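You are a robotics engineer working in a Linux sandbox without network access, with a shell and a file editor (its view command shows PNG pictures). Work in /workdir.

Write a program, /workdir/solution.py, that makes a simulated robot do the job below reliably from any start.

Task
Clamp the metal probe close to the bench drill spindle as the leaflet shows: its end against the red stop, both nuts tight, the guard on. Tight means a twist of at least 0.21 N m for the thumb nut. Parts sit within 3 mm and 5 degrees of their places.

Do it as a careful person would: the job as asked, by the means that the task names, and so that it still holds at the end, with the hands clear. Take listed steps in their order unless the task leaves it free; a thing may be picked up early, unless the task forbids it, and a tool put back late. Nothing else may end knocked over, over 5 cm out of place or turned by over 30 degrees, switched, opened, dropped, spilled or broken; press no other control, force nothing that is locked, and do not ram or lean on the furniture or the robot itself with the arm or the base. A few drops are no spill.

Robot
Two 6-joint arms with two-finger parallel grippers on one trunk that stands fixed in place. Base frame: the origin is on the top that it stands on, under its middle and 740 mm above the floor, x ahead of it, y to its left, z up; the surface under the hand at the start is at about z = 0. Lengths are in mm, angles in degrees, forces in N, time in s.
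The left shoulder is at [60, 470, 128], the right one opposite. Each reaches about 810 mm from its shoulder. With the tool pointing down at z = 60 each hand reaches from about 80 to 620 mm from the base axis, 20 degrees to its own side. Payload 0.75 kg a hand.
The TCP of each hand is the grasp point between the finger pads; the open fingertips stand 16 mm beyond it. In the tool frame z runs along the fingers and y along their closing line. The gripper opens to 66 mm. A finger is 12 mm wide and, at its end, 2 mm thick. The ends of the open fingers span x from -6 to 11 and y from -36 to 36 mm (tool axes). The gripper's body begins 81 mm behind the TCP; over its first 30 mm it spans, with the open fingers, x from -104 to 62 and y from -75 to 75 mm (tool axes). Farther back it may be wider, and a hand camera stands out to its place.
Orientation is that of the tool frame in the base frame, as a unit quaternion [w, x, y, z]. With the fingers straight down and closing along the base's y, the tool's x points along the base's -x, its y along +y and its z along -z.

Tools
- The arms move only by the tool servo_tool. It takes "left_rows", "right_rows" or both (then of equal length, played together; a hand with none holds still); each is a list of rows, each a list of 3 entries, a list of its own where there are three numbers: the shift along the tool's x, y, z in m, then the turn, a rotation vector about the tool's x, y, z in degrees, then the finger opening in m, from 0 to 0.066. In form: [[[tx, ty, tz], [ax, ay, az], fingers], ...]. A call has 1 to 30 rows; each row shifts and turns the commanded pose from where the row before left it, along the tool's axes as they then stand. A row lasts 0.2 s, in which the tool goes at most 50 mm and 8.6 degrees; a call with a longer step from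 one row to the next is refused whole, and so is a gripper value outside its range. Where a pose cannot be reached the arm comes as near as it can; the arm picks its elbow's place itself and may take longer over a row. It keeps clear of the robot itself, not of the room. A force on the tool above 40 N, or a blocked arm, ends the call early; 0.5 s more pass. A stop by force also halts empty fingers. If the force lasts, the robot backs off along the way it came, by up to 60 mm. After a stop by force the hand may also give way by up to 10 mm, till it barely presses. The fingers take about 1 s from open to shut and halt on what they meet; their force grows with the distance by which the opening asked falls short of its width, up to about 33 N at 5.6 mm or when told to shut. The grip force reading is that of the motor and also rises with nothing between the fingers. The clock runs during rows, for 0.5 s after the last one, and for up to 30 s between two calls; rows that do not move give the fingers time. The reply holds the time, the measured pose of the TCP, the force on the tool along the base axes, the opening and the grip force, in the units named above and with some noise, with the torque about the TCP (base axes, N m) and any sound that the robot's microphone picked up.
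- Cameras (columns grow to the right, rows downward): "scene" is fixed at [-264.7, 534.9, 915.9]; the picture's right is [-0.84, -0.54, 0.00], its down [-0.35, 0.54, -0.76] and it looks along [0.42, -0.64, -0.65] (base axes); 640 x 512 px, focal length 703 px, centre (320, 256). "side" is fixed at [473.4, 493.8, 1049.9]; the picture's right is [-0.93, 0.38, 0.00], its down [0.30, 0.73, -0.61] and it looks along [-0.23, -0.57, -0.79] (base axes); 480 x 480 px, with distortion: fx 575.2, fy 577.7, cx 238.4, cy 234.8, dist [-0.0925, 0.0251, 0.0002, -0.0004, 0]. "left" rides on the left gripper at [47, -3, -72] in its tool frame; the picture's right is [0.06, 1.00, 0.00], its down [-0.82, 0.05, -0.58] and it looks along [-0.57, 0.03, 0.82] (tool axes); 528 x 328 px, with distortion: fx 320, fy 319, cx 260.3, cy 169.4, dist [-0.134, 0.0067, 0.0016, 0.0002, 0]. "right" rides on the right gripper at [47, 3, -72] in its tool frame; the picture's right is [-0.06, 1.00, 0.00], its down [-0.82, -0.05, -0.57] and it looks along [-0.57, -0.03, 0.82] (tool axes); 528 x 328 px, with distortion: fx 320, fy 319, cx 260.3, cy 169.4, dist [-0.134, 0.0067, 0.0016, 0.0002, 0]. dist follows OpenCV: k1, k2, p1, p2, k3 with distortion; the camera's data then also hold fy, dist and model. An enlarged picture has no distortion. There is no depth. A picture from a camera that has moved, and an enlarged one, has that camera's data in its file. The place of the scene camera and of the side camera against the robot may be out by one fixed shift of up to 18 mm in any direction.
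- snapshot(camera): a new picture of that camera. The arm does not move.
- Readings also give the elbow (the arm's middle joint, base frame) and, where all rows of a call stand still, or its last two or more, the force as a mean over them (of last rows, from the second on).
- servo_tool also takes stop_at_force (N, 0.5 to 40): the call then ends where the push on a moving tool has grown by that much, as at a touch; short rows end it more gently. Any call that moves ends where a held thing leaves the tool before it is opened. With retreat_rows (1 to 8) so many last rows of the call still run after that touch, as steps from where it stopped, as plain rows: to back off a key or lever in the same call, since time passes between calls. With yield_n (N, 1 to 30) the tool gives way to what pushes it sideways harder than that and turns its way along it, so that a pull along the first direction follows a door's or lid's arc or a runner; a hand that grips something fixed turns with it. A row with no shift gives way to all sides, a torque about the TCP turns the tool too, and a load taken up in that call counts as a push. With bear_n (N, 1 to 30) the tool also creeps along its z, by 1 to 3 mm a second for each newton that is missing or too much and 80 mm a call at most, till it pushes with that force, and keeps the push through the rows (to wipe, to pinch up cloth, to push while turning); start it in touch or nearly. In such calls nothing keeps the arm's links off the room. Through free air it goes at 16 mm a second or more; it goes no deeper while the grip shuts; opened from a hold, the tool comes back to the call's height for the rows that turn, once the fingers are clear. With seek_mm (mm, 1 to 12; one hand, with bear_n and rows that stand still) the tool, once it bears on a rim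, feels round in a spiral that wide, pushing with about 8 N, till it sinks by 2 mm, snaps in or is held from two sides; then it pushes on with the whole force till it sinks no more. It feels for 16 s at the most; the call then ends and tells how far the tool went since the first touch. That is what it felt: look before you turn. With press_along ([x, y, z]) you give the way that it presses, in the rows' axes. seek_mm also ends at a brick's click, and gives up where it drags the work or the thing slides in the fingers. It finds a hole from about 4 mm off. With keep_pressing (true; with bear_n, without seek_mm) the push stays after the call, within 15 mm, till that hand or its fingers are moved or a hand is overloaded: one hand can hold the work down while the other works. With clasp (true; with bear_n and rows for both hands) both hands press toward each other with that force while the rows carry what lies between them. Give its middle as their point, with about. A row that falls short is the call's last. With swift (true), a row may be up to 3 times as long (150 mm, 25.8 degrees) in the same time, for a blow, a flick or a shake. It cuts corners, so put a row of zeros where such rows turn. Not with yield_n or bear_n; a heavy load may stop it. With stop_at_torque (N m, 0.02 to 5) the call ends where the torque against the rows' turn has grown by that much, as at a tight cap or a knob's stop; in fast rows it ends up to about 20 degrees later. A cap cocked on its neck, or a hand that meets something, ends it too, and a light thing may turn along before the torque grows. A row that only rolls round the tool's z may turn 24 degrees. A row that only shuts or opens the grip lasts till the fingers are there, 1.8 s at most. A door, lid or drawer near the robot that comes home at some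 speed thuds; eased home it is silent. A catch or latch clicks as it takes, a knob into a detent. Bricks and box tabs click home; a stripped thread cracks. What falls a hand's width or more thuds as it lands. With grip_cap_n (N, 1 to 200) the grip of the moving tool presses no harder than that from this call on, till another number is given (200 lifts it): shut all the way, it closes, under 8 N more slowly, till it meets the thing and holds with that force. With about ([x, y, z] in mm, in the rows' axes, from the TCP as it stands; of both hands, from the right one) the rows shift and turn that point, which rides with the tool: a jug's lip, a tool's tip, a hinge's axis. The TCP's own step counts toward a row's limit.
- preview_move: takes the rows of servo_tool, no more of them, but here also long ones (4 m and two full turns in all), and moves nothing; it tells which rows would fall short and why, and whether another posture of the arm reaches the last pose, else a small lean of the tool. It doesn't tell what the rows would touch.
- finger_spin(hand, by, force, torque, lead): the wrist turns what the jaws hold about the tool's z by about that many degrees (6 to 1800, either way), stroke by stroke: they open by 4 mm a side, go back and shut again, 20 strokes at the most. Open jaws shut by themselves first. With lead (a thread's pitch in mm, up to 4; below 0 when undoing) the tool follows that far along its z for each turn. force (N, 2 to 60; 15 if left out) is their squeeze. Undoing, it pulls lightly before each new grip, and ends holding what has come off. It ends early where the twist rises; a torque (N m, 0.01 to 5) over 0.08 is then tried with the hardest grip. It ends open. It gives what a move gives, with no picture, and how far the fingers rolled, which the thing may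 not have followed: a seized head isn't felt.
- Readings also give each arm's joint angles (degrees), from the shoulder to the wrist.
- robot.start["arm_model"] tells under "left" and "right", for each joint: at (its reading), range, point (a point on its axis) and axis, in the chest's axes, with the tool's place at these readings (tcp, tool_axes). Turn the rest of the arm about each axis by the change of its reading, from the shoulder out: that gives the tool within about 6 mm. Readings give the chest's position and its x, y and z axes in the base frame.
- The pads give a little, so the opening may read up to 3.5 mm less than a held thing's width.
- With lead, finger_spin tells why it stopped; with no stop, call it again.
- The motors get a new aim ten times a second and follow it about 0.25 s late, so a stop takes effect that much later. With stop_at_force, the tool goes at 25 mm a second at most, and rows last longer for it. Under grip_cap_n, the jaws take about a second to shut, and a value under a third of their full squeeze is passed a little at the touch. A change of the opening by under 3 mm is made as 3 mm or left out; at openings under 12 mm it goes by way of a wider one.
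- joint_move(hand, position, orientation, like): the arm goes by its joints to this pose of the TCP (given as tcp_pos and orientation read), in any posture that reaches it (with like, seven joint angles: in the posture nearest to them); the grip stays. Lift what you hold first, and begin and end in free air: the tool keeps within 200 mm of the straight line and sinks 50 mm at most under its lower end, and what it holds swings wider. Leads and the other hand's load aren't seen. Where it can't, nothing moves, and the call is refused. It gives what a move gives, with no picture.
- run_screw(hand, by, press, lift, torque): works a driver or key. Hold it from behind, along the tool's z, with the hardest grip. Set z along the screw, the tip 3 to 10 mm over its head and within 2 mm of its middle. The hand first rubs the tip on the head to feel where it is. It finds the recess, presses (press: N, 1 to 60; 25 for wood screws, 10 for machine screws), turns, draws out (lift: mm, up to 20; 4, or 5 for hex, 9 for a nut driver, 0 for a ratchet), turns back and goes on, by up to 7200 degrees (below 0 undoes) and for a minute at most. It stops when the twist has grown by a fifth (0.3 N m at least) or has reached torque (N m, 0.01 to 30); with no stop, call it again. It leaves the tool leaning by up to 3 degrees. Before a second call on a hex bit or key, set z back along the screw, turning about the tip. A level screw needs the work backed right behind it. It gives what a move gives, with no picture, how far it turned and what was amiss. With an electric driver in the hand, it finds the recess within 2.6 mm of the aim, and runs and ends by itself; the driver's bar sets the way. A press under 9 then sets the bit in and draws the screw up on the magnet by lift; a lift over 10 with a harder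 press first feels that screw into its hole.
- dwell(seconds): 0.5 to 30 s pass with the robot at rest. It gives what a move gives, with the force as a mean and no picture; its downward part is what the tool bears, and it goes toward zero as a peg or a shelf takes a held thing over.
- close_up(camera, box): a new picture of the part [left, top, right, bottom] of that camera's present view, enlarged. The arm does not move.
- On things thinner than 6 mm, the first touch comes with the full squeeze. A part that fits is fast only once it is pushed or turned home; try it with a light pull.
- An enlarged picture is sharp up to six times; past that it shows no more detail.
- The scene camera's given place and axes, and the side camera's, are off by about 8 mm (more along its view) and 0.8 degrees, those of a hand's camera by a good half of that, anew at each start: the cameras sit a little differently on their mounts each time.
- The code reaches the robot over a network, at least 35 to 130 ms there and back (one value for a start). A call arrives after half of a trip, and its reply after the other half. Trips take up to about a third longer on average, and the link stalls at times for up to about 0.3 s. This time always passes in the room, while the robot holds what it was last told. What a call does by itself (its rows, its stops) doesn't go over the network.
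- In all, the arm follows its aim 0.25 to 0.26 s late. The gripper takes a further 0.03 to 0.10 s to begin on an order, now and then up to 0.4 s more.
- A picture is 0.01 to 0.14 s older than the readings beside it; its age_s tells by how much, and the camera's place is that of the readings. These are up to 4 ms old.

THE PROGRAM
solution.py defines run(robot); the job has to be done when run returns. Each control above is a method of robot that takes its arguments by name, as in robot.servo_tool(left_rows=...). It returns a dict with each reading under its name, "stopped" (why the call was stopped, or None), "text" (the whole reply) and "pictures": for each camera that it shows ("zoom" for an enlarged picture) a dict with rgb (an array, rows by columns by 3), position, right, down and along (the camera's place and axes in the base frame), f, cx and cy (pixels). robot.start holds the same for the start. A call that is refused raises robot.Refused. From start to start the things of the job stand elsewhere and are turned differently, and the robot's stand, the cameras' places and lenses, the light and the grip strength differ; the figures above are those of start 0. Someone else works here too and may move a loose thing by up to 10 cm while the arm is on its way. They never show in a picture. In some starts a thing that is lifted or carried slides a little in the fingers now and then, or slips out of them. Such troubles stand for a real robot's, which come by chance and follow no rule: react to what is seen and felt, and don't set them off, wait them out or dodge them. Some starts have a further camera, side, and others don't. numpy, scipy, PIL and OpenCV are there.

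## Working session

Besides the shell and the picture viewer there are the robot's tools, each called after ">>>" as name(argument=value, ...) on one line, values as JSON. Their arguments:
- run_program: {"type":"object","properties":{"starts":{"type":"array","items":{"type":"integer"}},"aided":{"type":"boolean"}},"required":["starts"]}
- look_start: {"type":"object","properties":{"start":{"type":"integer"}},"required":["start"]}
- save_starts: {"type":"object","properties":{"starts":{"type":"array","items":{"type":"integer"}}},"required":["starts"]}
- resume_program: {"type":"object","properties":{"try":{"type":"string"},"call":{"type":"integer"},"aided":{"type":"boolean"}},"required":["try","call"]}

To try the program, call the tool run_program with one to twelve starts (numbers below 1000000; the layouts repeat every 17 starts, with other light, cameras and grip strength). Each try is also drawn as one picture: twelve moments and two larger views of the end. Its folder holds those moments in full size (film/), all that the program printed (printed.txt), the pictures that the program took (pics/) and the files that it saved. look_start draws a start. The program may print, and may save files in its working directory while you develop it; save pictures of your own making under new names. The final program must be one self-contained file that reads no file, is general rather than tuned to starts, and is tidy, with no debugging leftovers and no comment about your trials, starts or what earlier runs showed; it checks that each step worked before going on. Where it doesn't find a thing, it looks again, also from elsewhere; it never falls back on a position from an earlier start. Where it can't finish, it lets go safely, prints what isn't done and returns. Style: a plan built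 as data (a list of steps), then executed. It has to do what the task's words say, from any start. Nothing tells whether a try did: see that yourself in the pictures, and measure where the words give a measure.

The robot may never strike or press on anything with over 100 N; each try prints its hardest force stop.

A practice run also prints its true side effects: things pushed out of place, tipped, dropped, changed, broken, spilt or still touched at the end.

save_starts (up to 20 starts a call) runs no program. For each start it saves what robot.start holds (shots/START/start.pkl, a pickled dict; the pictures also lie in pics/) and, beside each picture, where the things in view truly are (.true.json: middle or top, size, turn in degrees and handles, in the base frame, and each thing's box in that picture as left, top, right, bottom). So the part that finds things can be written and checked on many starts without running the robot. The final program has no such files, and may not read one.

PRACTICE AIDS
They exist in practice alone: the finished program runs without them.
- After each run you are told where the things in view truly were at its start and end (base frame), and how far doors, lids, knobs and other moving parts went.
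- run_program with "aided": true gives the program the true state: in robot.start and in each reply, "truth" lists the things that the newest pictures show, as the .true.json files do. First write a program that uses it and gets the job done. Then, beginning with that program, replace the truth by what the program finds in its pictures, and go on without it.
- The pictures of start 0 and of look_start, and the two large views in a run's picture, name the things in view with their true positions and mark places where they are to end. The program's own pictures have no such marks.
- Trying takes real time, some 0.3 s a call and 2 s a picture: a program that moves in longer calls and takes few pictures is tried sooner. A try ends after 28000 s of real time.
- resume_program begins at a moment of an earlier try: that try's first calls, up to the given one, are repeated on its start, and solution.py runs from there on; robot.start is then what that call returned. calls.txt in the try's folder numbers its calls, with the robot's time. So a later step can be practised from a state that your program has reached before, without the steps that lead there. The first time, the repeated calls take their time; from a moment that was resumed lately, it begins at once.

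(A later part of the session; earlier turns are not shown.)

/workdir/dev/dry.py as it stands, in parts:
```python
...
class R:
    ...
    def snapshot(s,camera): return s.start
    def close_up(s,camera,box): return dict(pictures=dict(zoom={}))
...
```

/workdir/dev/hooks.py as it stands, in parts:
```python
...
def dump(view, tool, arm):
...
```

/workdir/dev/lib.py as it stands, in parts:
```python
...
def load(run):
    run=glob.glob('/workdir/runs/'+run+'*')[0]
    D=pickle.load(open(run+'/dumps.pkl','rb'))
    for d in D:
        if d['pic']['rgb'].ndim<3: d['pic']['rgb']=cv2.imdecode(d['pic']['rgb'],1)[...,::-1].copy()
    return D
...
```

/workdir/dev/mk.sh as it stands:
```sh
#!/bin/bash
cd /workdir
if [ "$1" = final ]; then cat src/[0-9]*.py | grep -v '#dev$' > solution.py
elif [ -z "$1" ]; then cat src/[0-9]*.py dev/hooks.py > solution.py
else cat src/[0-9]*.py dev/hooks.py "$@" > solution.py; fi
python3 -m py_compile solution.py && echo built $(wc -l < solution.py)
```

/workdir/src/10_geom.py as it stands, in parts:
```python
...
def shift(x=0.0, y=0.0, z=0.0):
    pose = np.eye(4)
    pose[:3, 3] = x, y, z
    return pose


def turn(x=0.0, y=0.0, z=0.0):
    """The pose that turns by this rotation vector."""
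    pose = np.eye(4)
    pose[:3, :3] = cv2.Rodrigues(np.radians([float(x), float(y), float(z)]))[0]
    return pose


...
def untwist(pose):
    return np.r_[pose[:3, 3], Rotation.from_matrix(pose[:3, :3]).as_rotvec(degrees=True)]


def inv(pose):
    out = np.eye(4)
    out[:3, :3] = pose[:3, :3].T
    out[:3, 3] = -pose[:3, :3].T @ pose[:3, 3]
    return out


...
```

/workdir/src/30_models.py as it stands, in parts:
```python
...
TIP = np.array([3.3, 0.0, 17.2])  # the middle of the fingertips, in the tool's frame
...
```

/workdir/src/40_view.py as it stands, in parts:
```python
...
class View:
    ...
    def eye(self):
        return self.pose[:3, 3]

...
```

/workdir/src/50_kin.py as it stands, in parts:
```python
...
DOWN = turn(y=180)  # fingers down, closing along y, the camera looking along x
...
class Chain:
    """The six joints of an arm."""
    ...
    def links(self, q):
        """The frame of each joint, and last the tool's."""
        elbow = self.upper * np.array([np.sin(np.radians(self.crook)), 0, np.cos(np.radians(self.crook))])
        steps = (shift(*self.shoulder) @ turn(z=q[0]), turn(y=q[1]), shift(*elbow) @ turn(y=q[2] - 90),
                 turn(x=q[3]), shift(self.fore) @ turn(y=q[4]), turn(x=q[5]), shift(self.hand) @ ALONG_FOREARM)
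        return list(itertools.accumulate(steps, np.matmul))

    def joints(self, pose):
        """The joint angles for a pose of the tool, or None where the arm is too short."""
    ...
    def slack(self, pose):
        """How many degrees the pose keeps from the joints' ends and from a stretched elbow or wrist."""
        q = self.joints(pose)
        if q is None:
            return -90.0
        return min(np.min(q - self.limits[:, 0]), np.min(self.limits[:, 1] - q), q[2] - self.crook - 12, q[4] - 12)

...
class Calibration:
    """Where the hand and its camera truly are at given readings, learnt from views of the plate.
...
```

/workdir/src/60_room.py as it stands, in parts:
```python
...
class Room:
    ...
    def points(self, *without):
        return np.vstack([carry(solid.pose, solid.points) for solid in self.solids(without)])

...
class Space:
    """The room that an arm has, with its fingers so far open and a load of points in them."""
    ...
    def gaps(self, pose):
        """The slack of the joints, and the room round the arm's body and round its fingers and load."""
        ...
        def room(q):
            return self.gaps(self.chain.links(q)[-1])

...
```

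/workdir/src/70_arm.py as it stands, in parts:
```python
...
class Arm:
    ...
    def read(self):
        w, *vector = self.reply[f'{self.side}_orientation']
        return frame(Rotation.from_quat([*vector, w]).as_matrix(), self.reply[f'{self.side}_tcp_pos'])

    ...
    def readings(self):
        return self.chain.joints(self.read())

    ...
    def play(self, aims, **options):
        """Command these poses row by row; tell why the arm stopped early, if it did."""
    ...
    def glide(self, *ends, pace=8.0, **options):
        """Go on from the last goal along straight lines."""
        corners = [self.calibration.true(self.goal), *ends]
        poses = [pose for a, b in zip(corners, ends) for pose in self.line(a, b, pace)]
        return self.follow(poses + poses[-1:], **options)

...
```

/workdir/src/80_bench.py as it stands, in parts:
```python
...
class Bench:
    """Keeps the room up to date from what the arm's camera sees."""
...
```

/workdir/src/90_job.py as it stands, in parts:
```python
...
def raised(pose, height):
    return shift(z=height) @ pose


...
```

>>> run_program(starts=[1])

```text
start 1: the program ran to its end; ended at 531 s after 317 calls; force stops 0; side effects: none; picture: runs/011_start1/film.png
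truly, at the start (base frame, mm): probe cradle middle [269.0, 36.0, 12.0], turned -94.0 degrees; strap clamp middle [156.0, -315.0, 5.0], turned -95.0 degrees; clamp collar middle [285.0, -383.0, 5.0], turned 84.0 degrees; probe cradle middle [232.0, -56.0, 12.0], turned -75.0 degrees; strap clamp middle [215.0, -398.0, 5.0], turned -66.0 degrees; clamp collar middle [365.0, -481.0, 5.0], turned 105.0 degrees; end stop middle [307.0, -28.0, 18.0], turned 114.0 degrees; spark guard middle [391.0, 5.0, 29.0], turned -96.0 degrees; short metal probe middle [198.0, -195.0, 26.0], turned -85.0 degrees; thumb nut middle [361.0, -409.0, 10.0], turned 81.0 degrees; thumb nut middle [286.0, -503.0, 10.0], turned 66.0 degrees; cylinder barrel middle [430.0, 485.0, 35.0], turned -90.0 degrees; rear head middle [237.0, 479.0, 12.0], turned -85.0 degrees; knurled bolt middle [401.0, 257.0, 67.0], turned 90.0 degrees; piston middle [420.0, 565.0, 56.0], turned -90.0 degrees; leaflet middle [524.0, -312.0, 133.0], turned -95.0 degrees
truly, at the end (base frame, mm): probe cradle middle [310.0, -281.0, 28.0], turned -90.0 degrees; strap clamp middle [156.0, -313.0, 5.0], turned -96.0 degrees; clamp collar middle [285.0, -383.0, 5.0], turned 84.0 degrees; probe cradle middle [310.0, -195.0, 28.0], turned -90.0 degrees; strap clamp middle [215.0, -398.0, 5.0], turned -66.0 degrees; clamp collar middle [365.0, -481.0, 5.0], turned 105.0 degrees; end stop middle [330.0, -322.0, 34.0], turned -6.0 degrees; spark guard middle [391.0, 5.0, 29.0], turned -96.0 degrees; short metal probe middle [330.0, -217.0, 40.0], turned 90.0 degrees; thumb nut middle [361.0, -409.0, 10.0], turned 81.0 degrees; thumb nut middle [286.0, -503.0, 10.0], turned 66.0 degrees; small probe rest middle [198.0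, -195.0, 14.0], turned -85.0 degrees; cylinder barrel middle [430.0, 485.0, 35.0], turned -90.0 degrees; rear head middle [237.0, 479.0, 12.0], turned -85.0 degrees; knurled bolt middle [401.0, 257.0, 67.0], turned 90.0 degrees; piston middle [420.0, 565.0, 56.0], turned -90.0 degrees
```

```bash
cd /workdir; sed -n '/state 0/,$p' runs/011_start1/printed.txt | cut -c1-200 | grep -v '^ *$'
```

```text
===== state 0 call 54 clock 111.3
===== the cradle by the drill
choose 12.0 (array([234.54, -51.96,  10.92]), 35)
      #26       #27   measure [237.04 -52.83  -1.61   0.82  -3.2   15.47] 0.64 1.8
  settle 0 [1.89 0.77 1.01] 0.31 [ 0.08 -0.24 -0.61  0.57 -0.01 -0.56]
  settle 1 [-0.19  0.63  1.29] 0.12 [ 0.21 -0.37 -0.3   0.69 -0.27 -0.47]
  settle 2 [ 1.38 -0.81 -0.49] 0.26 [ 0.18 -0.29 -0.14  0.53 -0.41 -0.14]
  settle 3 [-0.66 -0.33 -0.32] 0.24 [ 0.36 -0.18 -0.37  0.67 -0.08 -0.15]
      #28       #29   measure [235.74 -53.24  -0.48   0.27  -1.    15.53] 0.7 1.5
  at grasp [-0.14  0.2  -0.57  0.02  0.15  0.27] [232.3  -54.44  11.88]
  gripped 27.9 33.3 [-0.03 -1.3  -0.7   0.18 -0.18  0.34]
      #30       #31   held [ 0.16  1.13  0.16 -0.16  0.64 -0.45] 0.72 width 27.9
  plate [ 0.02 -0.12 -0.02  0.15 -0.03 -0.21] 0.82 85
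      #32       #33   held [-0.03  0.06 -0.    0.11  0.31  0.01] 0.7 width 27.9
  plate [ 0.47 -0.09 -0.12  0.16 -0.1  -0.14] 0.72 212
  settle 0 [2.3  1.69 0.66] 0.38 [ 0.13  0.07 -0.73 -0.14  0.02 -0.12]
  settle 1 [-0.75  0.07  0.77] 0.12 [ 0.27 -0.19 -0.42  0.15  0.16  0.07]
  settle 2 [ 0.48  0.33 -1.94] 0.32 [ 0.22 -0.05 -0.38 -0.07  0.05  0.29]
  settle 3 [0.19 0.56 0.29] 0.06 [ 0.22 -0.29 -0.35  0.04  0.1  -0.05]
  settle 4 [-0.71  0.09  0.47] 0.09 [ 0.22 -0.32 -0.29  0.03  0.1   0.  ]
  settle 5 [-0.31 -1.14 -0.14] 0.2 [ 0.13 -0.29 -0.26 -0.01 -0.03  0.03]
  settle 6 [ 0.34  0.17 -0.68] 0.31 [ 0.13 -0.23 -0.35  0.   -0.1  -0.09]
      #34       #35   held [-0.1   0.02  0.21  0.02 -0.26 -0.  ] 0.7 width 27.9
  plate [ 0.4  -0.05 -0.27  0.2  -0.12 -0.06] 0.69 196
  down 54.0 58.4 [ 0.8  -0.03 58.42  0.04 -0.72 -0.06] [-8.0, -6.2, 13.9]
TROUBLE the cradle does not go onto its pin
      #36       #37   held [-0.16  0.04  0.23 -0.01  0.23  0.01] 0.7 width 27.9
  plate [ 0.13  0.1  -0.45  0.21 -0.11 -0.03] 0.69 185
  settle 0 [-0.19  1.76  2.01] 0.63 [ 0.14 -0.51 -0.47  0.17 -0.04 -0.05]
  settle 1 [ 0.83 -0.59  0.18] 0.36 [ 0.17 -0.24 -0.36 -0.09  0.19  0.06]
  settle 2 [-1.82  0.46 -0.57] 0.13 [ 0.14 -0.33 -0.34  0.27  0.01 -0.29]
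  settle 3 [-0.57 -0.72 -0.24] 0.29 [-0.04 -0.32 -0.42  0.23 -0.01 -0.39]
  settle 4 [0.7  0.81 1.8 ] 0.27 [-0.06 -0.22 -0.58  0.3   0.05 -0.65]
  settle 5 [0.41 0.35 0.55] 0.26 [-0.06 -0.17 -0.44  0.31 -0.02 -0.44]
      #38       #39   held [-0.03  0.01  0.19 -0.02 -0.16 -0.01] 0.69 width 27.9
  plate [ 0.24 -0.42 -0.35  0.13 -0.07 -0.04] 0.7 204
  down 54.0 59.5 [ 0.84  0.78 59.51  0.1  -0.41 -0.36] [-6.6, -1.5, 11.4]
TROUBLE the cradle does not go onto its pin
      #40       #41   held [-0.1   0.06  0.12  0.07  0.15  0.01] 0.69 width 27.9
  plate [ 0.26 -0.07 -0.45  0.12 -0.1  -0.04] 0.69 186
  settle 0 [0.73 2.1  3.32] 0.68 [ 0.09 -0.46 -0.6   0.16 -0.17 -0.22]
  settle 1 [-0.49 -0.57  1.14] 0.15 [ 0.2  -0.14 -0.33 -0.07  0.01  0.04]
  settle 2 [ 1.01  0.32 -0.89] 0.29 [ 0.17  0.14 -0.47 -0.1  -0.02  0.18]
  settle 3 [-1.71  0.09  0.74] 0.39 [ 0.19 -0.1  -0.31 -0.03 -0.12  0.09]
  settle 4 [-0.92 -0.24 -1.5 ] 0.16 [ 0.05  0.12 -0.49 -0.02 -0.07  0.14]
  settle 5 [ 2.33 -1.09 -0.33] 0.16 [-0.07  0.03 -0.58  0.11 -0.09 -0.12]
  settle 6 [0.14 1.31 0.26] 0.2 [ 0.21  0.03 -0.65  0.2   0.15 -0.07]
  settle 7 [-0.29  0.62  1.22] 0.24 [ 0.13 -0.05 -0.57  0.32  0.16 -0.16]
  settle 8 [ 0.85  1.01 -1.19] 0.46 [ 0.04 -0.05 -0.41  0.26 -0.07 -0.23]
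      #42       #43   held [-0.08  0.02  0.09 -0.    0.05 -0.02] 0.69 width 27.9
  plate [ 0.48  0.09 -0.03  0.07 -0.04  0.02] 0.69 212
  down 54.0 54.5 [ 0.34 -0.08 54.46 -0.04 -0.43 -0.19] [-0.9, 1.0, 2.3]
  down 36.0 36.6 [ 0.37 -0.29 36.58 -0.06 -0.13 -0.25] [-1.6, 0.7, 1.8]
  down -4 -0.4 [ 0.51 -0.35 -0.42 -0.12 -0.23 -0.16] [-5.2, -3.4, 10.8]
      #44       #45   result [ 0.86 -0.21 -1.09 -0.08 -0.57  0.12] 0.76
===== state 1 call 120 clock 212.5
===== the cradle by the end stop
choose 11.583333333333334 (array([269.93,  38.  ,  11.04]), 30)
      #46       #47   measure [271.06  37.74  -0.45   0.25  -0.94  -3.66] 0.72 0.6
  settle 0 [ 0.99 -0.27  1.02] 0.35 [ 0.03  0.03 -0.75  0.34  0.18 -0.03]
  settle 1 [0.07 1.39 0.58] 0.32 [ 0.12  0.18 -0.85  0.38  0.27 -0.24]
  settle 2 [ 0.59 -1.21 -3.28] 0.31 [ 0.15 -0.2   0.02  0.11 -0.33  0.25]
  settle 3 [0.07 0.83 0.01] 0.11 [ 0.17 -0.21 -0.4   0.3   0.04  0.14]
      #48       #49   measure [270.75  38.    -0.45   0.13  -0.63  -3.63] 0.74 0.4
  at grasp [ 0.74 -0.08 -0.91 -0.    0.14  0.29] [267.83  38.21  12.71]
  gripped 27.9 33.1 [ 0.55  0.1   0.02 -0.    0.14  0.3 ]
      #50       #51   held [-0.1  -0.04  0.08 -0.01  0.15 -0.22] 0.71 width 27.9
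  plate [-0.16 -0.07  0.06  0.02  0.05  0.1 ] 0.89 18
      #52       #53   held [-0.03 -0.06  0.03 -0.19  0.31 -0.02] 0.69 width 27.9
  plate [ 0.41 -0.01 -0.28  0.11 -0.03  0.05] 0.72 231
  settle 0 [0.76 0.58 1.34] 0.57 [-0.01  0.16 -0.6  -0.45 -0.1  -0.15]
  settle 1 [ 0.84 -0.57  0.4 ] 0.08 [-0.2   0.17 -0.51 -0.01 -0.22 -0.2 ]
  settle 2 [-0.13 -0.84 -0.75] 0.23 [ 0.06  0.2  -0.42 -0.19 -0.2   0.25]
  settle 3 [1.2  0.84 1.13] 0.26 [ 0.15  0.17 -0.45 -0.3  -0.21  0.43]
  settle 4 [0.69 0.32 0.57] 0.19 [ 0.17  0.12 -0.3  -0.23 -0.23  0.32]
  settle 5 [-0.9  -0.24 -0.42] 0.13 [ 0.28  0.05 -0.11 -0.45 -0.32  0.59]
  settle 6 [ 0.08 -0.31  0.2 ] 0.18 [ 0.26  0.14 -0.23 -0.52 -0.26  0.62]
      #54       #55   held [-0.03 -0.03  0.05 -0.06 -0.11 -0.01] 0.7 width 27.9
  plate [ 0.05 -0.01 -0.05  0.1  -0.   -0.01] 0.73 171
  down 54.0 53.9 [ 0.42 -0.22 53.92 -0.11 -0.24 -0.01] [-0.4, 0.5, 1.8]
  down 36.0 36.6 [ 0.2  -0.63 36.58 -0.06 -0.26 -0.29] [-0.4, 1.8, 1.6]
  down -4 -0.6 [ 0.45 -0.22 -0.63 -0.04 -0.63 -0.4 ] [-7.2, -1.0, 16.5]
      #56       #57   result [ 0.26 -0.34 -0.89 -0.13 -0.93 -0.01] 0.74
===== state 2 call 158 clock 276.1
===== the end stop
choose 11.583333333333334 (array([308.74, -24.86,  17.57]), 5)
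      #58       #59   measure [308.93 -25.    -0.25   0.04  -0.11   0.01] 0.64 0.3
  settle 0 [-0.31 -0.28  0.82] 0.38 [ 0.16  0.12 -0.44  0.32 -0.07 -0.15]
      #60       #61   measure [308.75 -25.14  -0.26   0.1   -0.1    0.02] 0.68 0.2
  at grasp [-0.57 -0.15 -0.16 -0.22 -0.16 -0.22] [308.22 -24.77  17.83]
  gripped 20.7 33.2 [ 0.33 -0.37  1.04 -0.02  0.24  0.15]
      #62       #63   held [ 0.02  0.29  0.4  -0.45  0.36 -0.  ] 0.73 width 20.7
  plate [-0.75 -0.49 -0.81 -0.13 -0.01 -0.04] 0.87 91
      #64       #65   held [ 0.   -0.01  0.02 -0.   -0.02 -0.  ] 0.77 width 20.7
  plate [ 0.22 -0.05  0.58  0.15  0.07  0.14] 0.69 95
  settle 0 [1.33 1.19 0.79] 0.14 [ 0.36  0.22 -0.35 -0.2  -0.01  0.33]
  settle 1 [-0.76 -0.31 -0.71] 0.05 [ 0.27  0.01  0.08 -0.16 -0.25  0.34]
  settle 2 [-0.27  0.05 -0.7 ] 0.14 [ 0.23  0.05 -0.12 -0.11 -0.11  0.26]
      #66       #67   held [ 0.01 -0.01 -0.   -0.01 -0.03 -0.  ] 0.76 width 20.7
  plate [ 0.34 -0.13  0.53  0.07  0.01  0.04] 0.75 75
  down 14.0 14.0 [   0.31   -0.09   14.04    0.1    -0.01 -120.39] [1.0, 0.0, 3.3]
  down -4 0.0 [   0.67    0.13    0.01    0.1    -0.04 -120.43] [-0.5, 0.1, 17.7]
      #68       #69   result [   0.26   -0.22   -0.6    -0.19    0.11 -120.21] 0.67
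===== state 3 call 189 clock 322.9
===== the probe
choose 12.0 (array([ 200.98, -193.38,   25.67]), 10)
      #70       #71   measure [ 201.31 -192.56   25.36    6.48 -125.02 -123.47] 0.58 0.9
  settle 0 [-0.97  0.01 -1.21] 0.51 [ 0.62  0.26 -0.25  0.07 -0.08  0.34]
  settle 1 [-0.32  0.26 -0.1 ] 0.31 [ 0.26  0.29 -0.54  0.45  0.29 -0.  ]
      #72       #73   measure [ 201.17 -191.3    24.9     6.52 -125.48 -123.02] 0.54 1.4
  at grasp [ 0.66 -0.78 -0.47 -0.11 -0.14  0.15] [ 200.51 -177.86   23.2 ]
  gripped 2.4 32.9 [ 0.62 -0.45  0.66 -0.11  0.03  0.07]
      #74       #75   held [-0.95 -3.61  2.14 -1.43 -0.05 -0.  ] 0.51 width 2.4
  plate [-0.06 -0.22  0.28  0.04  0.12  0.01] 0.64 52
      #76       #77   held [ 0.6  -3.41  0.98 -1.67  0.27 -0.  ] 0.79 width 2.4
  plate [-0.02 -0.69 -0.05 -0.08 -0.2   0.08] 0.81 71
  settle 0 [0.93 0.64 0.63] 0.53 [ 0.55 -0.09 -0.07 -0.15 -0.34  1.01]
  settle 1 [-0.82 -0.02  0.66] 0.2 [ 0.41 -0.08  0.06  0.13 -0.27  0.28]
  settle 2 [-0.5   0.09 -1.17] 0.25 [ 0.41  0.04  0.02  0.03 -0.4   0.47]
      #78       #79   held [ 0.08 -2.39  0.84 -1.28 -0.35 -0.  ] 0.82 width 2.4
  plate [-0.04 -0.51  0.02  0.06 -0.23  0.05] 0.8 70
  settle 0 [-2.01  0.67 -1.15] 0.41 [ 0.41  0.04  0.02  0.03 -0.4   0.47]
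  settle 1 [-0.72 -0.88  0.5 ] 0.31 [ 0.26  0.3  -0.62 -0.32  0.29  0.58]
  settle 2 [ 1.41 -0.22  0.71] 0.33 [ 0.23  0.38 -0.56 -0.1  -0.07  0.36]
  settle 3 [1.16 0.21 0.82] 0.26 [ 0.28  0.38 -0.46  0.01 -0.07  0.45]
  settle 4 [-1.04 -0.47  0.95] 0.15 [ 0.37  0.28 -0.24 -0.05 -0.27  0.43]
  settle 5 [ 0.15  0.83 -1.37] 0.31 [ 0.41  0.45 -0.35 -0.16 -0.34  0.49]
  settle 6 [-1.71  1.12 -0.14] 0.15 [ 0.34  0.2  -0.18 -0.11 -0.42  0.42]
  settle 7 [1.5  0.   0.23] 0.06 [ 0.16  0.31 -0.36 -0.16 -0.24  0.32]
  settle 8 [ 0.83 -1.53  0.4 ] 0.1 [ 0.26  0.21 -0.21 -0.19 -0.3   0.41]
      #80       #81   held [-0.05 -1.3   0.7  -2.68 -0.02  0.  ] 0.79 width 2.4
  plate [-0.31 -0.63  0.11  0.01 -0.25  0.01] 0.8 70
  settle 0 [ 0.02 -0.55  0.75] 0.08 [ 0.41  0.28 -0.24 -0.15 -0.32  0.51]
  settle 1 [-0.15  1.37 -0.  ] 0.14 [ 0.53  0.38 -0.22 -0.22 -0.48  0.67]
  settle 2 [ 0.46  0.26 -0.55] 0.31 [ 0.39  0.32 -0.19 -0.33 -0.36  0.66]
      #82       #83   held [-0.01 -0.89  1.24 -2.87  0.06  0.  ] 0.83 width 2.4
  plate [-0.12 -0.59 -0.21  0.04 -0.26  0.03] 0.81 71
  settle 0 [ 0.86 -1.13 -1.76] 0.21 [ 0.39  0.32 -0.19 -0.33 -0.36  0.66]
  settle 1 [ 0.55 -0.25  1.58] 0.27 [ 0.58  0.05 -0.16 -0.31 -0.33  1.  ]
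  settle 2 [-0.51  0.01 -1.39] 0.26 [ 0.69  0.06  0.16 -0.23 -0.81  0.74]
  settle 3 [-1.6   1.04  0.69] 0.19 [ 0.62  0.09 -0.06 -0.24 -0.49  0.84]
  settle 4 [ 0.09  1.48 -0.16] 0.36 [ 0.39  0.24 -0.16 -0.13 -0.43  0.63]
  settle 5 [-0.3  -0.27 -0.08] 0.23 [ 0.33  0.12 -0.04 -0.25 -0.45  0.47]
      #84       #85   held [ 0.03 -1.05  0.52 -2.51 -0.05 -0.  ] 0.81 width 2.4
  plate [-0.25 -0.68 -0.13  0.07 -0.27  0.05] 0.81 70
  down [-0.28 -0.45 -2.74 -2.55 -0.24  0.06] [1.9, 0.1, 4.0]
  slid [ 1.04 -3.35  5.11 -2.69 -0.16  0.03] [8.1, 5.9, -1.9]
      #86       #87   result [ 0.76 -4.38  2.01 -1.46 -0.35  0.02] 0.67
===== state 4 call 244 clock 411.7
===== the strap by the drill
choose 12.0 (array([ 160.38, -314.  ,    4.73]), 35)
      #88       #89   measure [ 162.32 -314.05   -0.06    0.3     0.19   -4.54] 0.76 0.5
  settle 0 [-9.26  1.18 18.22] 1.32 [-0.    0.65 -0.44  0.61 -0.33 -0.43]
  settle 1 [-1.2  -6.69 10.56] 2.13 [-1.8   2.45  1.14 -1.19 -2.13 -0.38]
  settle 2 [ 2.18 -7.83  3.89] 2.01 [-3.6   4.13  1.37 -2.22 -3.93  0.04]
  settle 3 [-0.03 -4.26  3.55] 1.35 [-4.11  4.45  1.18 -2.45 -5.13 -0.01]
  settle 4 [-1.29 -1.61  3.58] 0.45 [-4.7   4.65  1.23 -2.77 -6.33 -0.03]
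  settle 5 [-0.28 -0.74  3.65] 0.03 [-5.19  5.07  1.36 -3.16 -7.2   0.04]
  settle 6 [-2.15 -0.03  3.76] 0.16 [-5.29  5.7   1.45 -3.47 -7.79  0.52]
  settle 7 [-1.82 -0.12  3.48] 0.41 [-5.76  6.1   1.71 -3.95 -8.59  0.78]
  settle 8 [-3.77 -1.04  3.53] 0.42 [-6.21  6.34  2.02 -4.39 -9.43  0.85]
      #90       #91   measure [ 161.48 -313.68    1.25    0.23    0.58   -4.56] 0.79 1.6
  at grasp [ -1.31   2.1  -25.25   0.43   0.4   -0.36] [ 143.16 -314.26   26.25]
  gripped 0.0 26.3 [ -1.11   3.24 -24.13  -0.03   0.52  -0.38]
TROUBLE the fingers missed the strap
choose 12.0 (array([ 159.13, -313.51,    6.02]), 35)
      #92       #93   measure [ 161.44 -313.85    1.84    0.46    1.31   -4.53] 0.74 0.6
  settle 0 [-12.54  -6.31  17.45] 0.85 [ -9.08   6.32   4.05  -3.88 -12.19  -1.03]
  settle 1 [ -7.66 -14.04   9.49] 2.02 [-10.88   8.12   5.34  -5.68 -13.99  -0.63]
  settle 2 [ -3.39 -12.82   4.8 ] 1.8 [-12.68   9.92   5.23  -7.48 -15.79   0.1 ]
  settle 3 [ -0.26 -10.42   2.83] 1.7 [-13.63  11.12   4.89  -8.68 -16.99   0.83]
  settle 4 [-0.63 -5.44 -1.43] 1.04 [-13.7   12.08   4.59  -9.81 -18.19   1.78]
  settle 5 [ 1.42 -1.86 -0.28] 0.46 [-13.63  12.26   4.32 -10.38 -18.34   2.28]
  settle 6 [ 0.06 -0.2  -0.56] 0.2 [-13.26  12.4    4.21 -10.47 -18.3    2.82]
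      #94       #95   measure [ 161.45 -314.03    1.62    0.35    1.48   -4.53] 0.79 0.3
  at grasp [ -0.13   0.3  -21.48  -0.1    0.13   0.08] [ 146.65 -313.31   24.36]
  gripped 0.0 26.0 [ -0.21   0.39 -21.54  -0.24   0.03   0.15]
TROUBLE the fingers missed the strap
choose 12.0 (array([ 159.18, -313.88,    6.43]), 35)
      #96       #97   measure [ 161.44 -314.4     1.75   -2.86    1.6    -4.57] 0.72 0.2
  settle 0 [-4.13 -1.11 13.86] 2.33 [-15.26  10.4    6.21  -8.47 -20.3    0.82]
  settle 1 [-1.62 -7.65  6.27] 0.89 [-17.06  12.2    6.79  -9.49 -22.1   -0.47]
  settle 2 [-0.77 -1.89  1.  ] 0.92 [-17.49  14.     6.41 -11.03 -23.9    0.44]
  settle 3 [ 0.99 -0.72  1.83] 0.67 [-17.19  14.75   6.25 -11.55 -23.84   1.28]
  settle 4 [-1.02 -1.6  -0.52] 0.46 [-16.63  15.36   6.26 -11.89 -23.88   2.19]
  settle 5 [-0.43 -0.3  -0.21] 0.39 [-16.68  15.49   6.15 -12.16 -23.88   2.49]
      #98       #99   measure [ 161.39 -314.14    1.76   -2.28    1.51   -4.49] 0.77 0.2
  at grasp [ -2.55   4.03 -17.3   -0.98  -1.08  -0.41] [ 146.35 -316.56   19.57]
  gripped 0.0 25.9 [ -3.29   4.69 -16.47  -0.94  -1.32  -0.53]
TROUBLE the fingers missed the strap
choose 12.0 (array([ 159.13, -313.76,    6.57]), 35)
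      #100       #101   measure [ 162.49 -315.26   -0.39   -5.87    0.79   -4.36] 0.74 2.6
  settle 0 [-4.57 -2.4   7.99] 0.85 [-17.04  13.49   8.15 -10.16 -25.88   0.49]
  settle 1 [-2.57 -3.54  3.95] 1.26 [-18.26  15.29   8.05 -11.45 -27.63   1.33]
  settle 2 [-2.3  -2.67 -1.39] 1.24 [-18.26  17.09   7.69 -12.81 -28.24   2.55]
  settle 3 [-1.61 -1.08 -1.53] 0.9 [-18.07  17.54   7.45 -13.49 -27.94   3.31]
  settle 4 [-0.39 -0.03 -1.27] 0.53 [-17.93  17.74   7.3  -13.89 -27.6    3.84]
  settle 5 [ 0.66 -0.13  0.15] 0.33 [-17.82  17.7    7.24 -13.97 -27.33   4.16]
      #102       #103   measure [ 161.78 -314.92    1.37   -4.94    0.56   -4.39] 0.75 1.9
  at grasp [ -3.41   2.87 -15.12  -0.98  -1.28  -0.46] [ 147.04 -315.63   16.64]
  gripped 0.0 26.0 [ -3.69   4.61 -13.95  -1.15  -1.62  -0.65]
TROUBLE the fingers missed the strap
Not done: the fingers missed the strap
```

View /workdir/runs/011_start1/film.png

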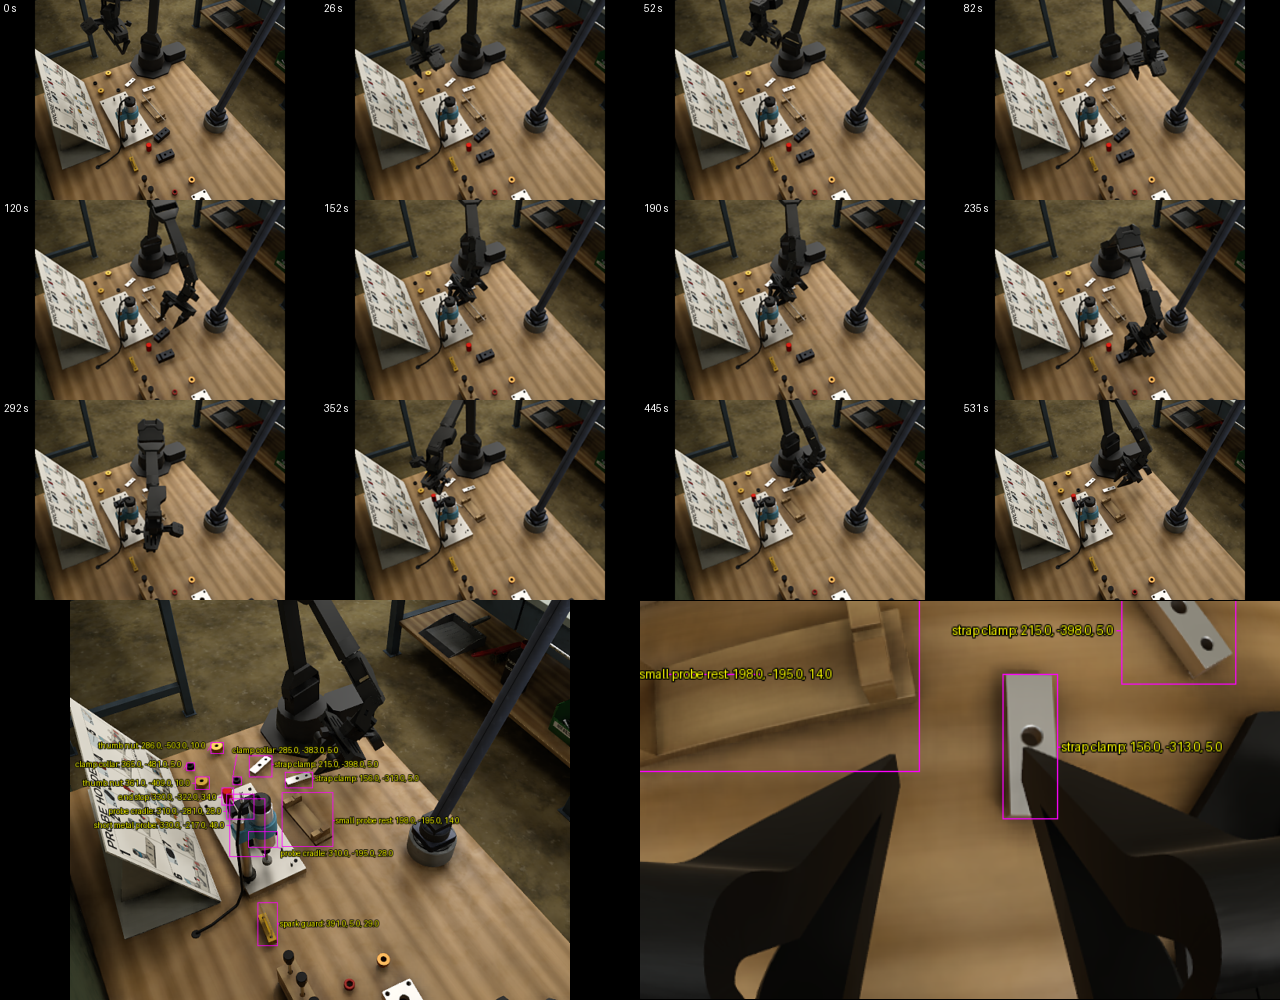

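```bash
cd /workdir && ls -la --time-style=full-iso runs/ runs/008_start*/film.png runs/011_start1 | cut -c30-120; ls -la --time-style=full-iso runs/011_start1/pics | awk '{print $7,$9}' | sed -n '4~40p'; sed -n '240,262p' runs/011_start1/calls.txt
```

```text
1836 1970-01-01 00:00:00.000000000 +0000 runs/008_start1/film.png
0847 1970-01-01 00:00:00.000000000 +0000 runs/008_start2/film.png
8229 1970-01-01 00:00:00.000000000 +0000 runs/008_start3/film.png
3248 1970-01-01 00:00:00.000000000 +0000 runs/008_start4/film.png



6 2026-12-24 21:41:45.774868920 +0000 .
6 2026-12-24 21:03:24.610972262 +0000 ..
6 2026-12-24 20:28:07.019067361 +0000 002_start0
6 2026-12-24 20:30:13.747061670 +0000 003_start0
6 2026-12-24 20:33:06.535053910 +0000 004_start0
6 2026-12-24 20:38:06.379040445 +0000 005_start0
6 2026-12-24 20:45:28.771020577 +0000 006_start0
6 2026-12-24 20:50:44.195006412 +0000 007_start0
6 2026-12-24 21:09:00.118957195 +0000 008_start1
6 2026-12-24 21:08:32.810958422 +0000 008_start2
6 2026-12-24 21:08:37.918958192 +0000 008_start3
6 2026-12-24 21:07:56.638960046 +0000 008_start4
6 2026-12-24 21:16:27.078937123 +0000 009_start1
6 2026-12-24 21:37:32.102880312 +0000 010_start1
6 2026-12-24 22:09:27.850794278 +0000 011_start1



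4096 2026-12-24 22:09:27.850794278 +0000 .
4096 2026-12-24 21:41:45.774868920 +0000 ..
6918 1970-01-01 00:00:00.000000000 +0000 calls.txt
0495 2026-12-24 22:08:38.882796477 +0000 dumps.pkl
4096 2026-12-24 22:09:27.814794279 +0000 film
0807 1970-01-01 00:00:00.000000000 +0000 film.png
2288 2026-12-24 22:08:21.449051648 +0000 pics
1311 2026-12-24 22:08:38.886827394 +0000 printed.txt
6980 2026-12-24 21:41:45.778814995 +0000 solution.py
1109 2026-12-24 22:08:38.886827394 +0000 states.pkl
00:00:00.000000000 000_left.json
00:00:00.000000000 042_right.json
00:00:00.000000000 106_right.json
00:00:00.000000000 187_right.json
00:00:00.000000000 240_right.json
00:00:00.000000000 325_right.json
240 406.6 s servo_tool
241 408.9 s servo_tool
242 411.7 s servo_tool
243 411.8 s snapshot
244 412.0 s close_up
245 413.2 s servo_tool
246 420.9 s servo_tool
247 425.2 s servo_tool
248 425.3 s snapshot
249 425.4 s close_up
250 426.5 s servo_tool
251 428.5 s servo_tool
252 430.6 s servo_tool
253 432.6 s servo_tool
254 434.6 s servo_tool
255 436.7 s servo_tool
256 438.7 s servo_tool
257 440.7 s servo_tool
258 442.7 s servo_tool
259 444.8 s servo_tool
260 444.9 s snapshot
261 445.0 s close_up
262 445.9 s servo_tool
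```

```bash
cd /workdir && cat > /tmp/a.py <<'E'
exec(open('/workdir/dev/lib.py').read())
S=pickle.load(open('runs/011_start1/states.pkl','rb')); st=S[4]['start']
ch=Chain(st['arm_model']['right'],np.array(st['chest position']))
print(ch.limits.T, ch.upper, ch.fore, ch.hand, ch.crook, ch.shoulder)
print(S[4]['values'])
D=load('011')
cal=Calibration(ch,np.eye(4)); cal.values=S[4]['values']
for i in (88,90,92,94,96,98,100,102):
    t=D[i]['tool']; q=cal.readings(t); L=ch.links(q)
    print(i,q, 'tcp',L[-1][:3,3],'wrist',L[4][:3,3],'elbow',L[2][:3,3], 'dist',np.linalg.norm(L[4][:3,3]-ch.shoulder).round(1), 'tcp radius',np.linalg.norm((L[-1][:3,3]-ch.shoulder)[:2]).round(1))
print(S[4]['reply']['text'])
E
python3 /tmp/a.py; sed -n '1,/state 0/p' runs/011_start1/printed.txt | cut -c1-250 | grep -v '^ *$' | tail -32
```

```text
[[-175. -104.    2. -175. -105. -175.]
 [ 175.   70.  178.  175.  126.  175.]] 305.8604420319829 300.0153329415015 199.8172414983252 11.230924122995036 [  59.9 -469.9  128.1]
[   0.     -0.43    0.35    1.16   -1.72   -0.91    0.      0.01    0.02    0.15   -0.02   -0.02   -2.13   -2.61   -7.53    0.19    0.2    -0.21  329.67 -210.3     0.3 ]
88 [109.83 -18.41 151.94 -37.17  68.58 -43.55] tcp [ 121.5  -309.39   67.21] wrist [  -0.91 -301.24  224.93] elbow [  72.87 -505.86  431.56] dist 203.8 tcp radius 171.9
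90 [104.86 -15.12 155.36 -40.65  60.58 -43.39] tcp [ 135.55 -312.87   42.72] wrist [  16.01 -304.49  202.61] elbow [  65.22 -489.93  433.26] dist 186.7 tcp radius 174.3
92 [113.3  -18.44 147.09 -36.73  74.9  -43.2 ] tcp [ 110.46 -295.66   90.92] wrist [ -17.6  -289.95  244.19] elbow [  75.09 -505.17  431.54] dist 227.7 tcp radius 181.4
94 [102.3  -15.18 155.18 -40.3   59.21 -45.47] tcp [ 139.14 -312.15   40.91] wrist [  23.3  -302.05  203.41] elbow [  64.38 -490.47  433.24] dist 187.6 tcp radius 176.5
96 [110.68 -16.1  147.11 -40.35  72.8  -42.57] tcp [ 122.72 -286.36   87.43] wrist [ -10.87 -282.38  235.98] elbow [  69.06 -494.17  432.86] dist 227.6 tcp radius 194.0
98 [101.05 -13.28 153.24 -38.46  60.55 -49.46] tcp [ 139.13 -310.86   41.2 ] wrist [  25.02 -291.22  204.05] elbow [  61.99 -480.61  433.77] dist 197.3 tcp radius 177.7
100 [107.19 -13.14 145.87 -40.32  71.78 -46.53] tcp [ 130.56 -282.76   81.52] wrist [  -2.22 -269.1   230.22] elbow [  62.91 -479.63  433.79] dist 233.7 tcp radius 200.0
102 [100.69 -10.17 151.77 -38.27  61.79 -50.67] tcp [ 140.68 -309.79   38.9 ] wrist [  24.29 -281.2   198.78] elbow [  58.85 -464.31  433.91] dist 204.6 tcp radius 179.3
clock: 411.7
left_tcp_pos: [300.6, 470.6, 324.4]
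left_orientation: [-0.007, 0.0, 1.0, 0.001]
left_ft_force: [-1.0, 0.2, 0.3]
left_mean force: [0.2, -0.07, -0.06]
left_wrist_torque: [0.02, 0.01, -0.01]
left_gripper_width: 66.0
left_finger_force: 0.1
left_joint angles: [0.0, -19.1, 0.0, 91.0, -0.1, 108.9, -0.1]
left_elbow: [18.0, 470.1, 431.0]
right_tcp_pos: [331.1, -259.8, 109.0]
right_orientation: [-0.12, 0.696, 0.7, 0.102]
right_ft_force: [3.1, 1.9, 0.0]
right_mean force: [3.33, 1.6, 1.54]
right_wrist_torque: [-0.11, 0.22, 0.07]
right_gripper_width: 66.0
right_finger_force: 0.1
right_joint angles: [28.2, -3.0, 0.0, 119.1, 19.8, 58.0, 108.1]
right_elbow: [97.9, -448.8, 431.1]
right joints allow a turn about the tool's z of: [60.0, -280.0]
chest position: [-0.1, 0.1, 128.1]
chest axes: [[1.0, 0.0, 0.0], [0.0, 1.0, 0.0], [0.0, 0.0, 1.0]]
      #12   plate [ 0.83 -0.15 -0.23  0.23  0.13 -0.19] 0.7 262
calibration [   0.     -0.2    -0.03    1.21   -1.5    -1.01    0.     -0.01    0.02    0.21   -0.      0.03   -1.84   -3.51   -6.13    0.15    0.12   -0.21  330.35 -209.31    0.36]
leaflet [ 431.62 -272.83   -0.      0.      0.     -4.  ]
      #13   plate [-0.39 -0.13 -0.44  0.15 -0.45  0.06] 0.66 351
  found [('cradle', [235.0, -52.0, 11.0], 0, np.float64(1.22)), ('end stop', [310.0, -23.0, 17.0], 1, np.float64(1.12)), ('thumb nut', [366.0, -405.0, 9.0], 1, np.float64(1.02)), ('collar', [289.0, -380.0, 4.0], 0, np.float64(1.05)), ('probe', [205.0
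      #14   plate [ 0.02  0.03 -0.55  0.15 -0.13  0.02] 0.73 133
  found [('thumb nut', [290.0, -500.0, 9.0], 1, np.float64(1.24)), ('strap', [219.0, -395.0, 4.0], 2, np.float64(1.21)), ('thumb nut', [366.0, -406.0, 9.0], 0, np.float64(1.18)), ('collar', [289.0, -381.0, 5.0], 1, np.float64(1.2))]
      #15   plate [-0.38 -0.16  0.7   0.24  0.17  0.13] 0.75 202
  found [('collar', [289.0, -381.0, 5.0], 1, np.float64(1.4)), ('thumb nut', [366.0, -406.0, 9.0], 0, np.float64(1.18)), ('collar', [370.0, -477.0, 4.0], 1, np.float64(0.99)), ('thumb nut', [290.0, -499.0, 8.0], 1, np.float64(0.96))]
      #16   plate [-0.49 -0.24  0.77  0.03 -0.2   0.04] 0.67 208
  found [('strap', [220.0, -395.0, 5.0], 1, np.float64(1.3)), ('thumb nut', [366.0, -406.0, 9.0], 0, np.float64(1.12)), ('collar', [289.0, -380.0, 4.0], 0, np.float64(1.02)), ('strap', [159.0, -313.0, 6.0], 0, np.float64(0.99))]
      #17   plate [-0.9   0.    0.74 -0.12 -0.42  0.02] 0.58 140
  found [('thumb nut', [290.0, -499.0, 9.0], 1, np.float64(1.09)), ('probe', [209.0, -181.0, 2.0], 89, np.float64(1.07)), ('strap', [160.0, -313.0, 5.0], 0, np.float64(1.09)), ('collar', [369.0, -477.0, 4.0], 0, np.float64(0.82)), ('strap', [220.0, -
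      #18   plate [-0.07 -0.6   0.23 -0.1   0.14 -0.04] 0.65 153
  found [('cradle', [270.0, 38.0, 11.0], 1, np.float64(1.47)), ('end stop', [310.0, -25.0, 18.0], 0, np.float64(1.27))]
      #19   plate [-0.26  0.1  -0.2   0.07  0.13 -0.06] 0.8 129
  found [('end stop', [309.0, -25.0, 18.0], 0, np.float64(1.37))]
  gone cradle [270.23  37.91  11.05]
      #20   plate [ 0.23  0.26 -1.11 -0.14 -0.68 -0.42] 0.69 145
  found []
      #21   plate [-0.87  0.52  0.29 -0.05 -0.14  0.12] 0.71 111
  found [('strap', [160.0, -314.0, 4.0], 2, np.float64(0.89))]
  gone probe [ 209.44 -181.05    1.82]
      #22   plate [ 0.33 -1.   -0.11 -0.35 -0.64 -0.14] 0.61 134
  found [('thumb nut', [290.0, -500.0, 9.0], 0, np.float64(1.06)), ('probe', [201.0, -193.0, 26.0], 90, np.float64(1.05)), ('strap', [160.0, -314.0, 5.0], 0, np.float64(1.1)), ('collar', [369.0, -478.0, 4.0], 1, np.float64(0.77))]
      #23   plate [ 0.19 -0.29 -0.06  0.07 -0.34 -0.02] 0.7 124
  found [('strap', [220.0, -396.0, 5.0], 0, np.float64(1.11)), ('collar', [289.0, -381.0, 4.0], 0, np.float64(0.97)), ('strap', [160.0, -314.0, 5.0], 1, np.float64(1.03))]
      #24   plate [-0.61 -0.18 -0.19 -0.19 -0.3  -0.05] 0.69 156
  found [('strap', [219.0, -395.0, 5.0], 1, np.float64(1.22)), ('thumb nut', [290.0, -500.0, 9.0], 0, np.float64(1.17)), ('thumb nut', [365.0, -406.0, 9.0], 0, np.float64(1.03)), ('collar', [369.0, -477.0, 4.0], 0, np.float64(0.91)), ('collar', [288.
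      #25   plate [0. 0. 0. 0. 0. 0.] 0.0 0
  found [('cradle', [270.0, 38.0, 11.0], 1, np.float64(1.62)), ('end stop', [309.0, -25.0, 17.0], 0, np.float64(1.22)), ('guard', [392.0, 8.0, 29.0], 1, np.float64(1.04))]
===== state 0 call 54 clock 111.3
```

```bash
cd /workdir && cat > /tmp/x.py <<'E'
def run(robot):
    bench = Bench(robot); arm = bench.arm
    out = []
    def timed(name, f):
        t, c = time.time(), arm.reply['clock']
        r = f()
        if isinstance(r, dict) and 'clock' in r: arm.reply = r
        print(name, 'real', round(time.time() - t, 2), 'sim', round(arm.reply['clock'] - c, 2))
    timed('dwell', lambda: robot.dwell(seconds=5))
    timed('still', lambda: arm.play([arm.aim] * 20))
    timed('snap', lambda: robot.snapshot(camera='right'))
    timed('zoom', lambda: robot.close_up(camera='right', box=[100, 100, 300, 220]))
    hub = shift(230, -330, 160) @ DOWN
    timed('move', lambda: arm.glide(hub, pace=30))
    rng = np.random.default_rng(1)
    t = time.time()
    while len(out) < 260:
        r, b = rng.uniform(110, 260), rng.uniform(-10, 90)
        psi, lean = rng.uniform(0, 360), rng.uniform(-45, 45)
        pose = shift(60 + r * np.cos(np.radians(b)), -470 + r * np.sin(np.radians(b)), 5) @ turn(z=psi) @ turn(y=lean) @ DOWN @ shift(*-TIP)
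        if arm.chain.slack(pose) < 3: continue
        g = Space(arm.chain, bench.room.points(), 0.0, 34).gaps(pose)
        if g[1] < 0 or g[2] < 0 or (g[1] > 70 and rng.random() < 0.8): continue
        q0, q1 = arm.chain.joints(arm.aim), arm.chain.joints(raised(pose, 120))
        if q1 is None: continue
        poses = [arm.chain.links(q0 + s * (q1 - q0))[-1] for s in np.linspace(0, 1, 7)[1:]] + [raised(pose, h) for h in (80, 60, 40, 30, 20, 10, 0)]
        rows, last = [], arm.aim
        for p in poses:
            s = untwist(inv(last) @ p); last = p
            rows.append([(s[:3] / 1000).tolist(), s[3:].tolist(), 0.034])
        try:
            rep = robot.preview_move(right_rows=rows)
        except robot.Refused as e:
            rep = {'text': 'refused ' + str(e)}
        out.append((pose, g, {k: v for k, v in rep.items() if k != 'pictures'}))
        if time.time() - t > 300: break
    print('previews', len(out), time.time() - t)
    pickle.dump(out, open('prev.pkl', 'wb'))
E
dev/mk.sh /tmp/x.py
```

```text
built 1687
```

>>> run_program(starts=[1])

```text
start 1: the program ran to its end; ended at 43 s after 265 calls; force stops 0; side effects: none; picture: runs/012_start1/film.png
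truly, at the start (base frame, mm): probe cradle middle [269.0, 36.0, 12.0], turned -94.0 degrees; strap clamp middle [156.0, -315.0, 5.0], turned -95.0 degrees; clamp collar middle [285.0, -383.0, 5.0], turned 84.0 degrees; probe cradle middle [232.0, -56.0, 12.0], turned -75.0 degrees; strap clamp middle [215.0, -398.0, 5.0], turned -66.0 degrees; clamp collar middle [365.0, -481.0, 5.0], turned 105.0 degrees; end stop middle [307.0, -28.0, 18.0], turned 114.0 degrees; spark guard middle [391.0, 5.0, 29.0], turned -96.0 degrees; short metal probe middle [198.0, -195.0, 26.0], turned -85.0 degrees; thumb nut middle [361.0, -409.0, 10.0], turned 81.0 degrees; thumb nut middle [286.0, -503.0, 10.0], turned 66.0 degrees; cylinder barrel middle [430.0, 485.0, 35.0], turned -90.0 degrees; rear head middle [237.0, 479.0, 12.0], turned -85.0 degrees; knurled bolt middle [401.0, 257.0, 67.0], turned 90.0 degrees; piston middle [420.0, 565.0, 56.0], turned -90.0 degrees; leaflet middle [524.0, -312.0, 133.0], turned -95.0 degrees
truly, at the end (base frame, mm): probe cradle middle [269.0, 36.0, 12.0], turned -94.0 degrees; strap clamp middle [156.0, -315.0, 5.0], turned -95.0 degrees; clamp collar middle [285.0, -383.0, 5.0], turned 84.0 degrees; probe cradle middle [232.0, -56.0, 12.0], turned -75.0 degrees; strap clamp middle [215.0, -398.0, 5.0], turned -66.0 degrees; clamp collar middle [365.0, -481.0, 5.0], turned 105.0 degrees; end stop middle [307.0, -28.0, 18.0], turned 114.0 degrees; spark guard middle [391.0, 5.0, 29.0], turned -96.0 degrees; short metal probe middle [198.0, -195.0, 26.0], turned -85.0 degrees; thumb nut middle [361.0, -409.0, 10.0], turned 81.0 degrees; thumb nut middle [286.0, -503.0, 10.0], turned 66.0 degrees; small probe rest middle [198.0,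 -195.0, 14.0], turned -85.0 degrees; leaflet middle [524.0, -312.0, 133.0], turned -95.0 degrees; cylinder barrel middle [430.0, 485.0, 35.0], turned -90.0 degrees; rear head middle [237.0, 479.0, 12.0], turned -85.0 degrees; knurled bolt middle [401.0, 257.0, 67.0], turned 90.0 degrees
dwell real 7.38 sim 5.7
still real 8.07 sim 4.6
snap real 1.19 sim 0.0
zoom real 1.16 sim 0.0
move real 2.93 sim 2.3
previews 260 103.96931052207947
```

```bash
cd /workdir; cat runs/012_start1/printed.txt; tail -2 runs/012_start1/calls.txt; python3 - <<'E'
import pickle,collections,re
o=pickle.load(open('/workdir/runs/012_start1/prev.pkl','rb'))
print(o[0][2].keys())
c=collections.Counter(re.sub(r'[\d.]+','#',r['text'])[:400] for p,g,r in o)
for k,v in c.most_common(12): print(v,k)
E
```

```text
dwell real 7.38 sim 5.7
still real 8.07 sim 4.6
snap real 1.19 sim 0.0
zoom real 1.16 sim 0.0
move real 2.93 sim 2.3
previews 260 103.96931052207947
264 43.3 s preview_move
265 43.4 s preview_move
dict_keys(['stopped', 'text', 'every row is in reach'])
166 every row is in reach
17 right hand would fall short: row #, #, #, #, #, # (row #: the arm would meet the robot's body; short by # mm and # degrees; no clear posture reaches the last pose from here)
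9 right hand would fall short: row #, #, #, #, # (row #: the arm would meet the robot's body; short by # mm and # degrees; no clear posture reaches the last pose from here; it does with the tool turned by [-#, #, -#] degrees about the base axes)
7 right hand would fall short: row #, #, #, #, # (row #: the arm would meet the robot's body; short by # mm and # degrees; no clear posture reaches the last pose from here; it does with the tool turned by [-#, #, #] degrees about the base axes)
6 right hand would fall short: row #, #, #, #, #, # (row #: the arm would meet the robot's body; short by # mm and # degrees; no clear posture reaches the last pose from here; it does with the tool turned by [-#, #, -#] degrees about the base axes)
6 right hand would fall short: row #, #, # (row #: the arm would meet the robot's body; short by # mm and # degrees; no clear posture reaches the last pose from here; it does with the tool turned by [-#, #, #] degrees about the base axes)
5 right hand would fall short: row #, #, #, #, #, #, # (row #: the arm would meet the robot's body; short by # mm and # degrees; no clear posture reaches the last pose from here)
4 right hand would fall short: row #, #, #, #, # (row #: the arm would meet the robot's body; short by # mm and # degrees; no clear posture reaches the last pose from here; it does with the tool turned by [-#, -#, -#] degrees about the base axes)
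4 right hand would fall short: row #, # (row #: the arm would meet the robot's body; short by # mm and # degrees; no clear posture reaches the last pose from here; it does with the tool turned by [-#, #, #] degrees about the base axes)
4 right hand would fall short: row # (row #: the arm would meet the robot's body; short by # mm and # degrees; no clear posture reaches the last pose from here; it does with the tool turned by [-#, #, #] degrees about the base axes)
3 right hand would fall short: row #, #, #, # (row #: the arm would meet the robot's body; short by # mm and # degrees; no clear posture reaches the last pose from here; it does with the tool turned by [-#, -#, #] degrees about the base axes)
3 right hand would fall short: row #, #, #, #, # (row #: the arm would meet the robot's body; short by # mm and # degrees; no clear posture reaches the last pose from here; it does with the tool turned by [-#, -#, #] degrees about the base axes)
```

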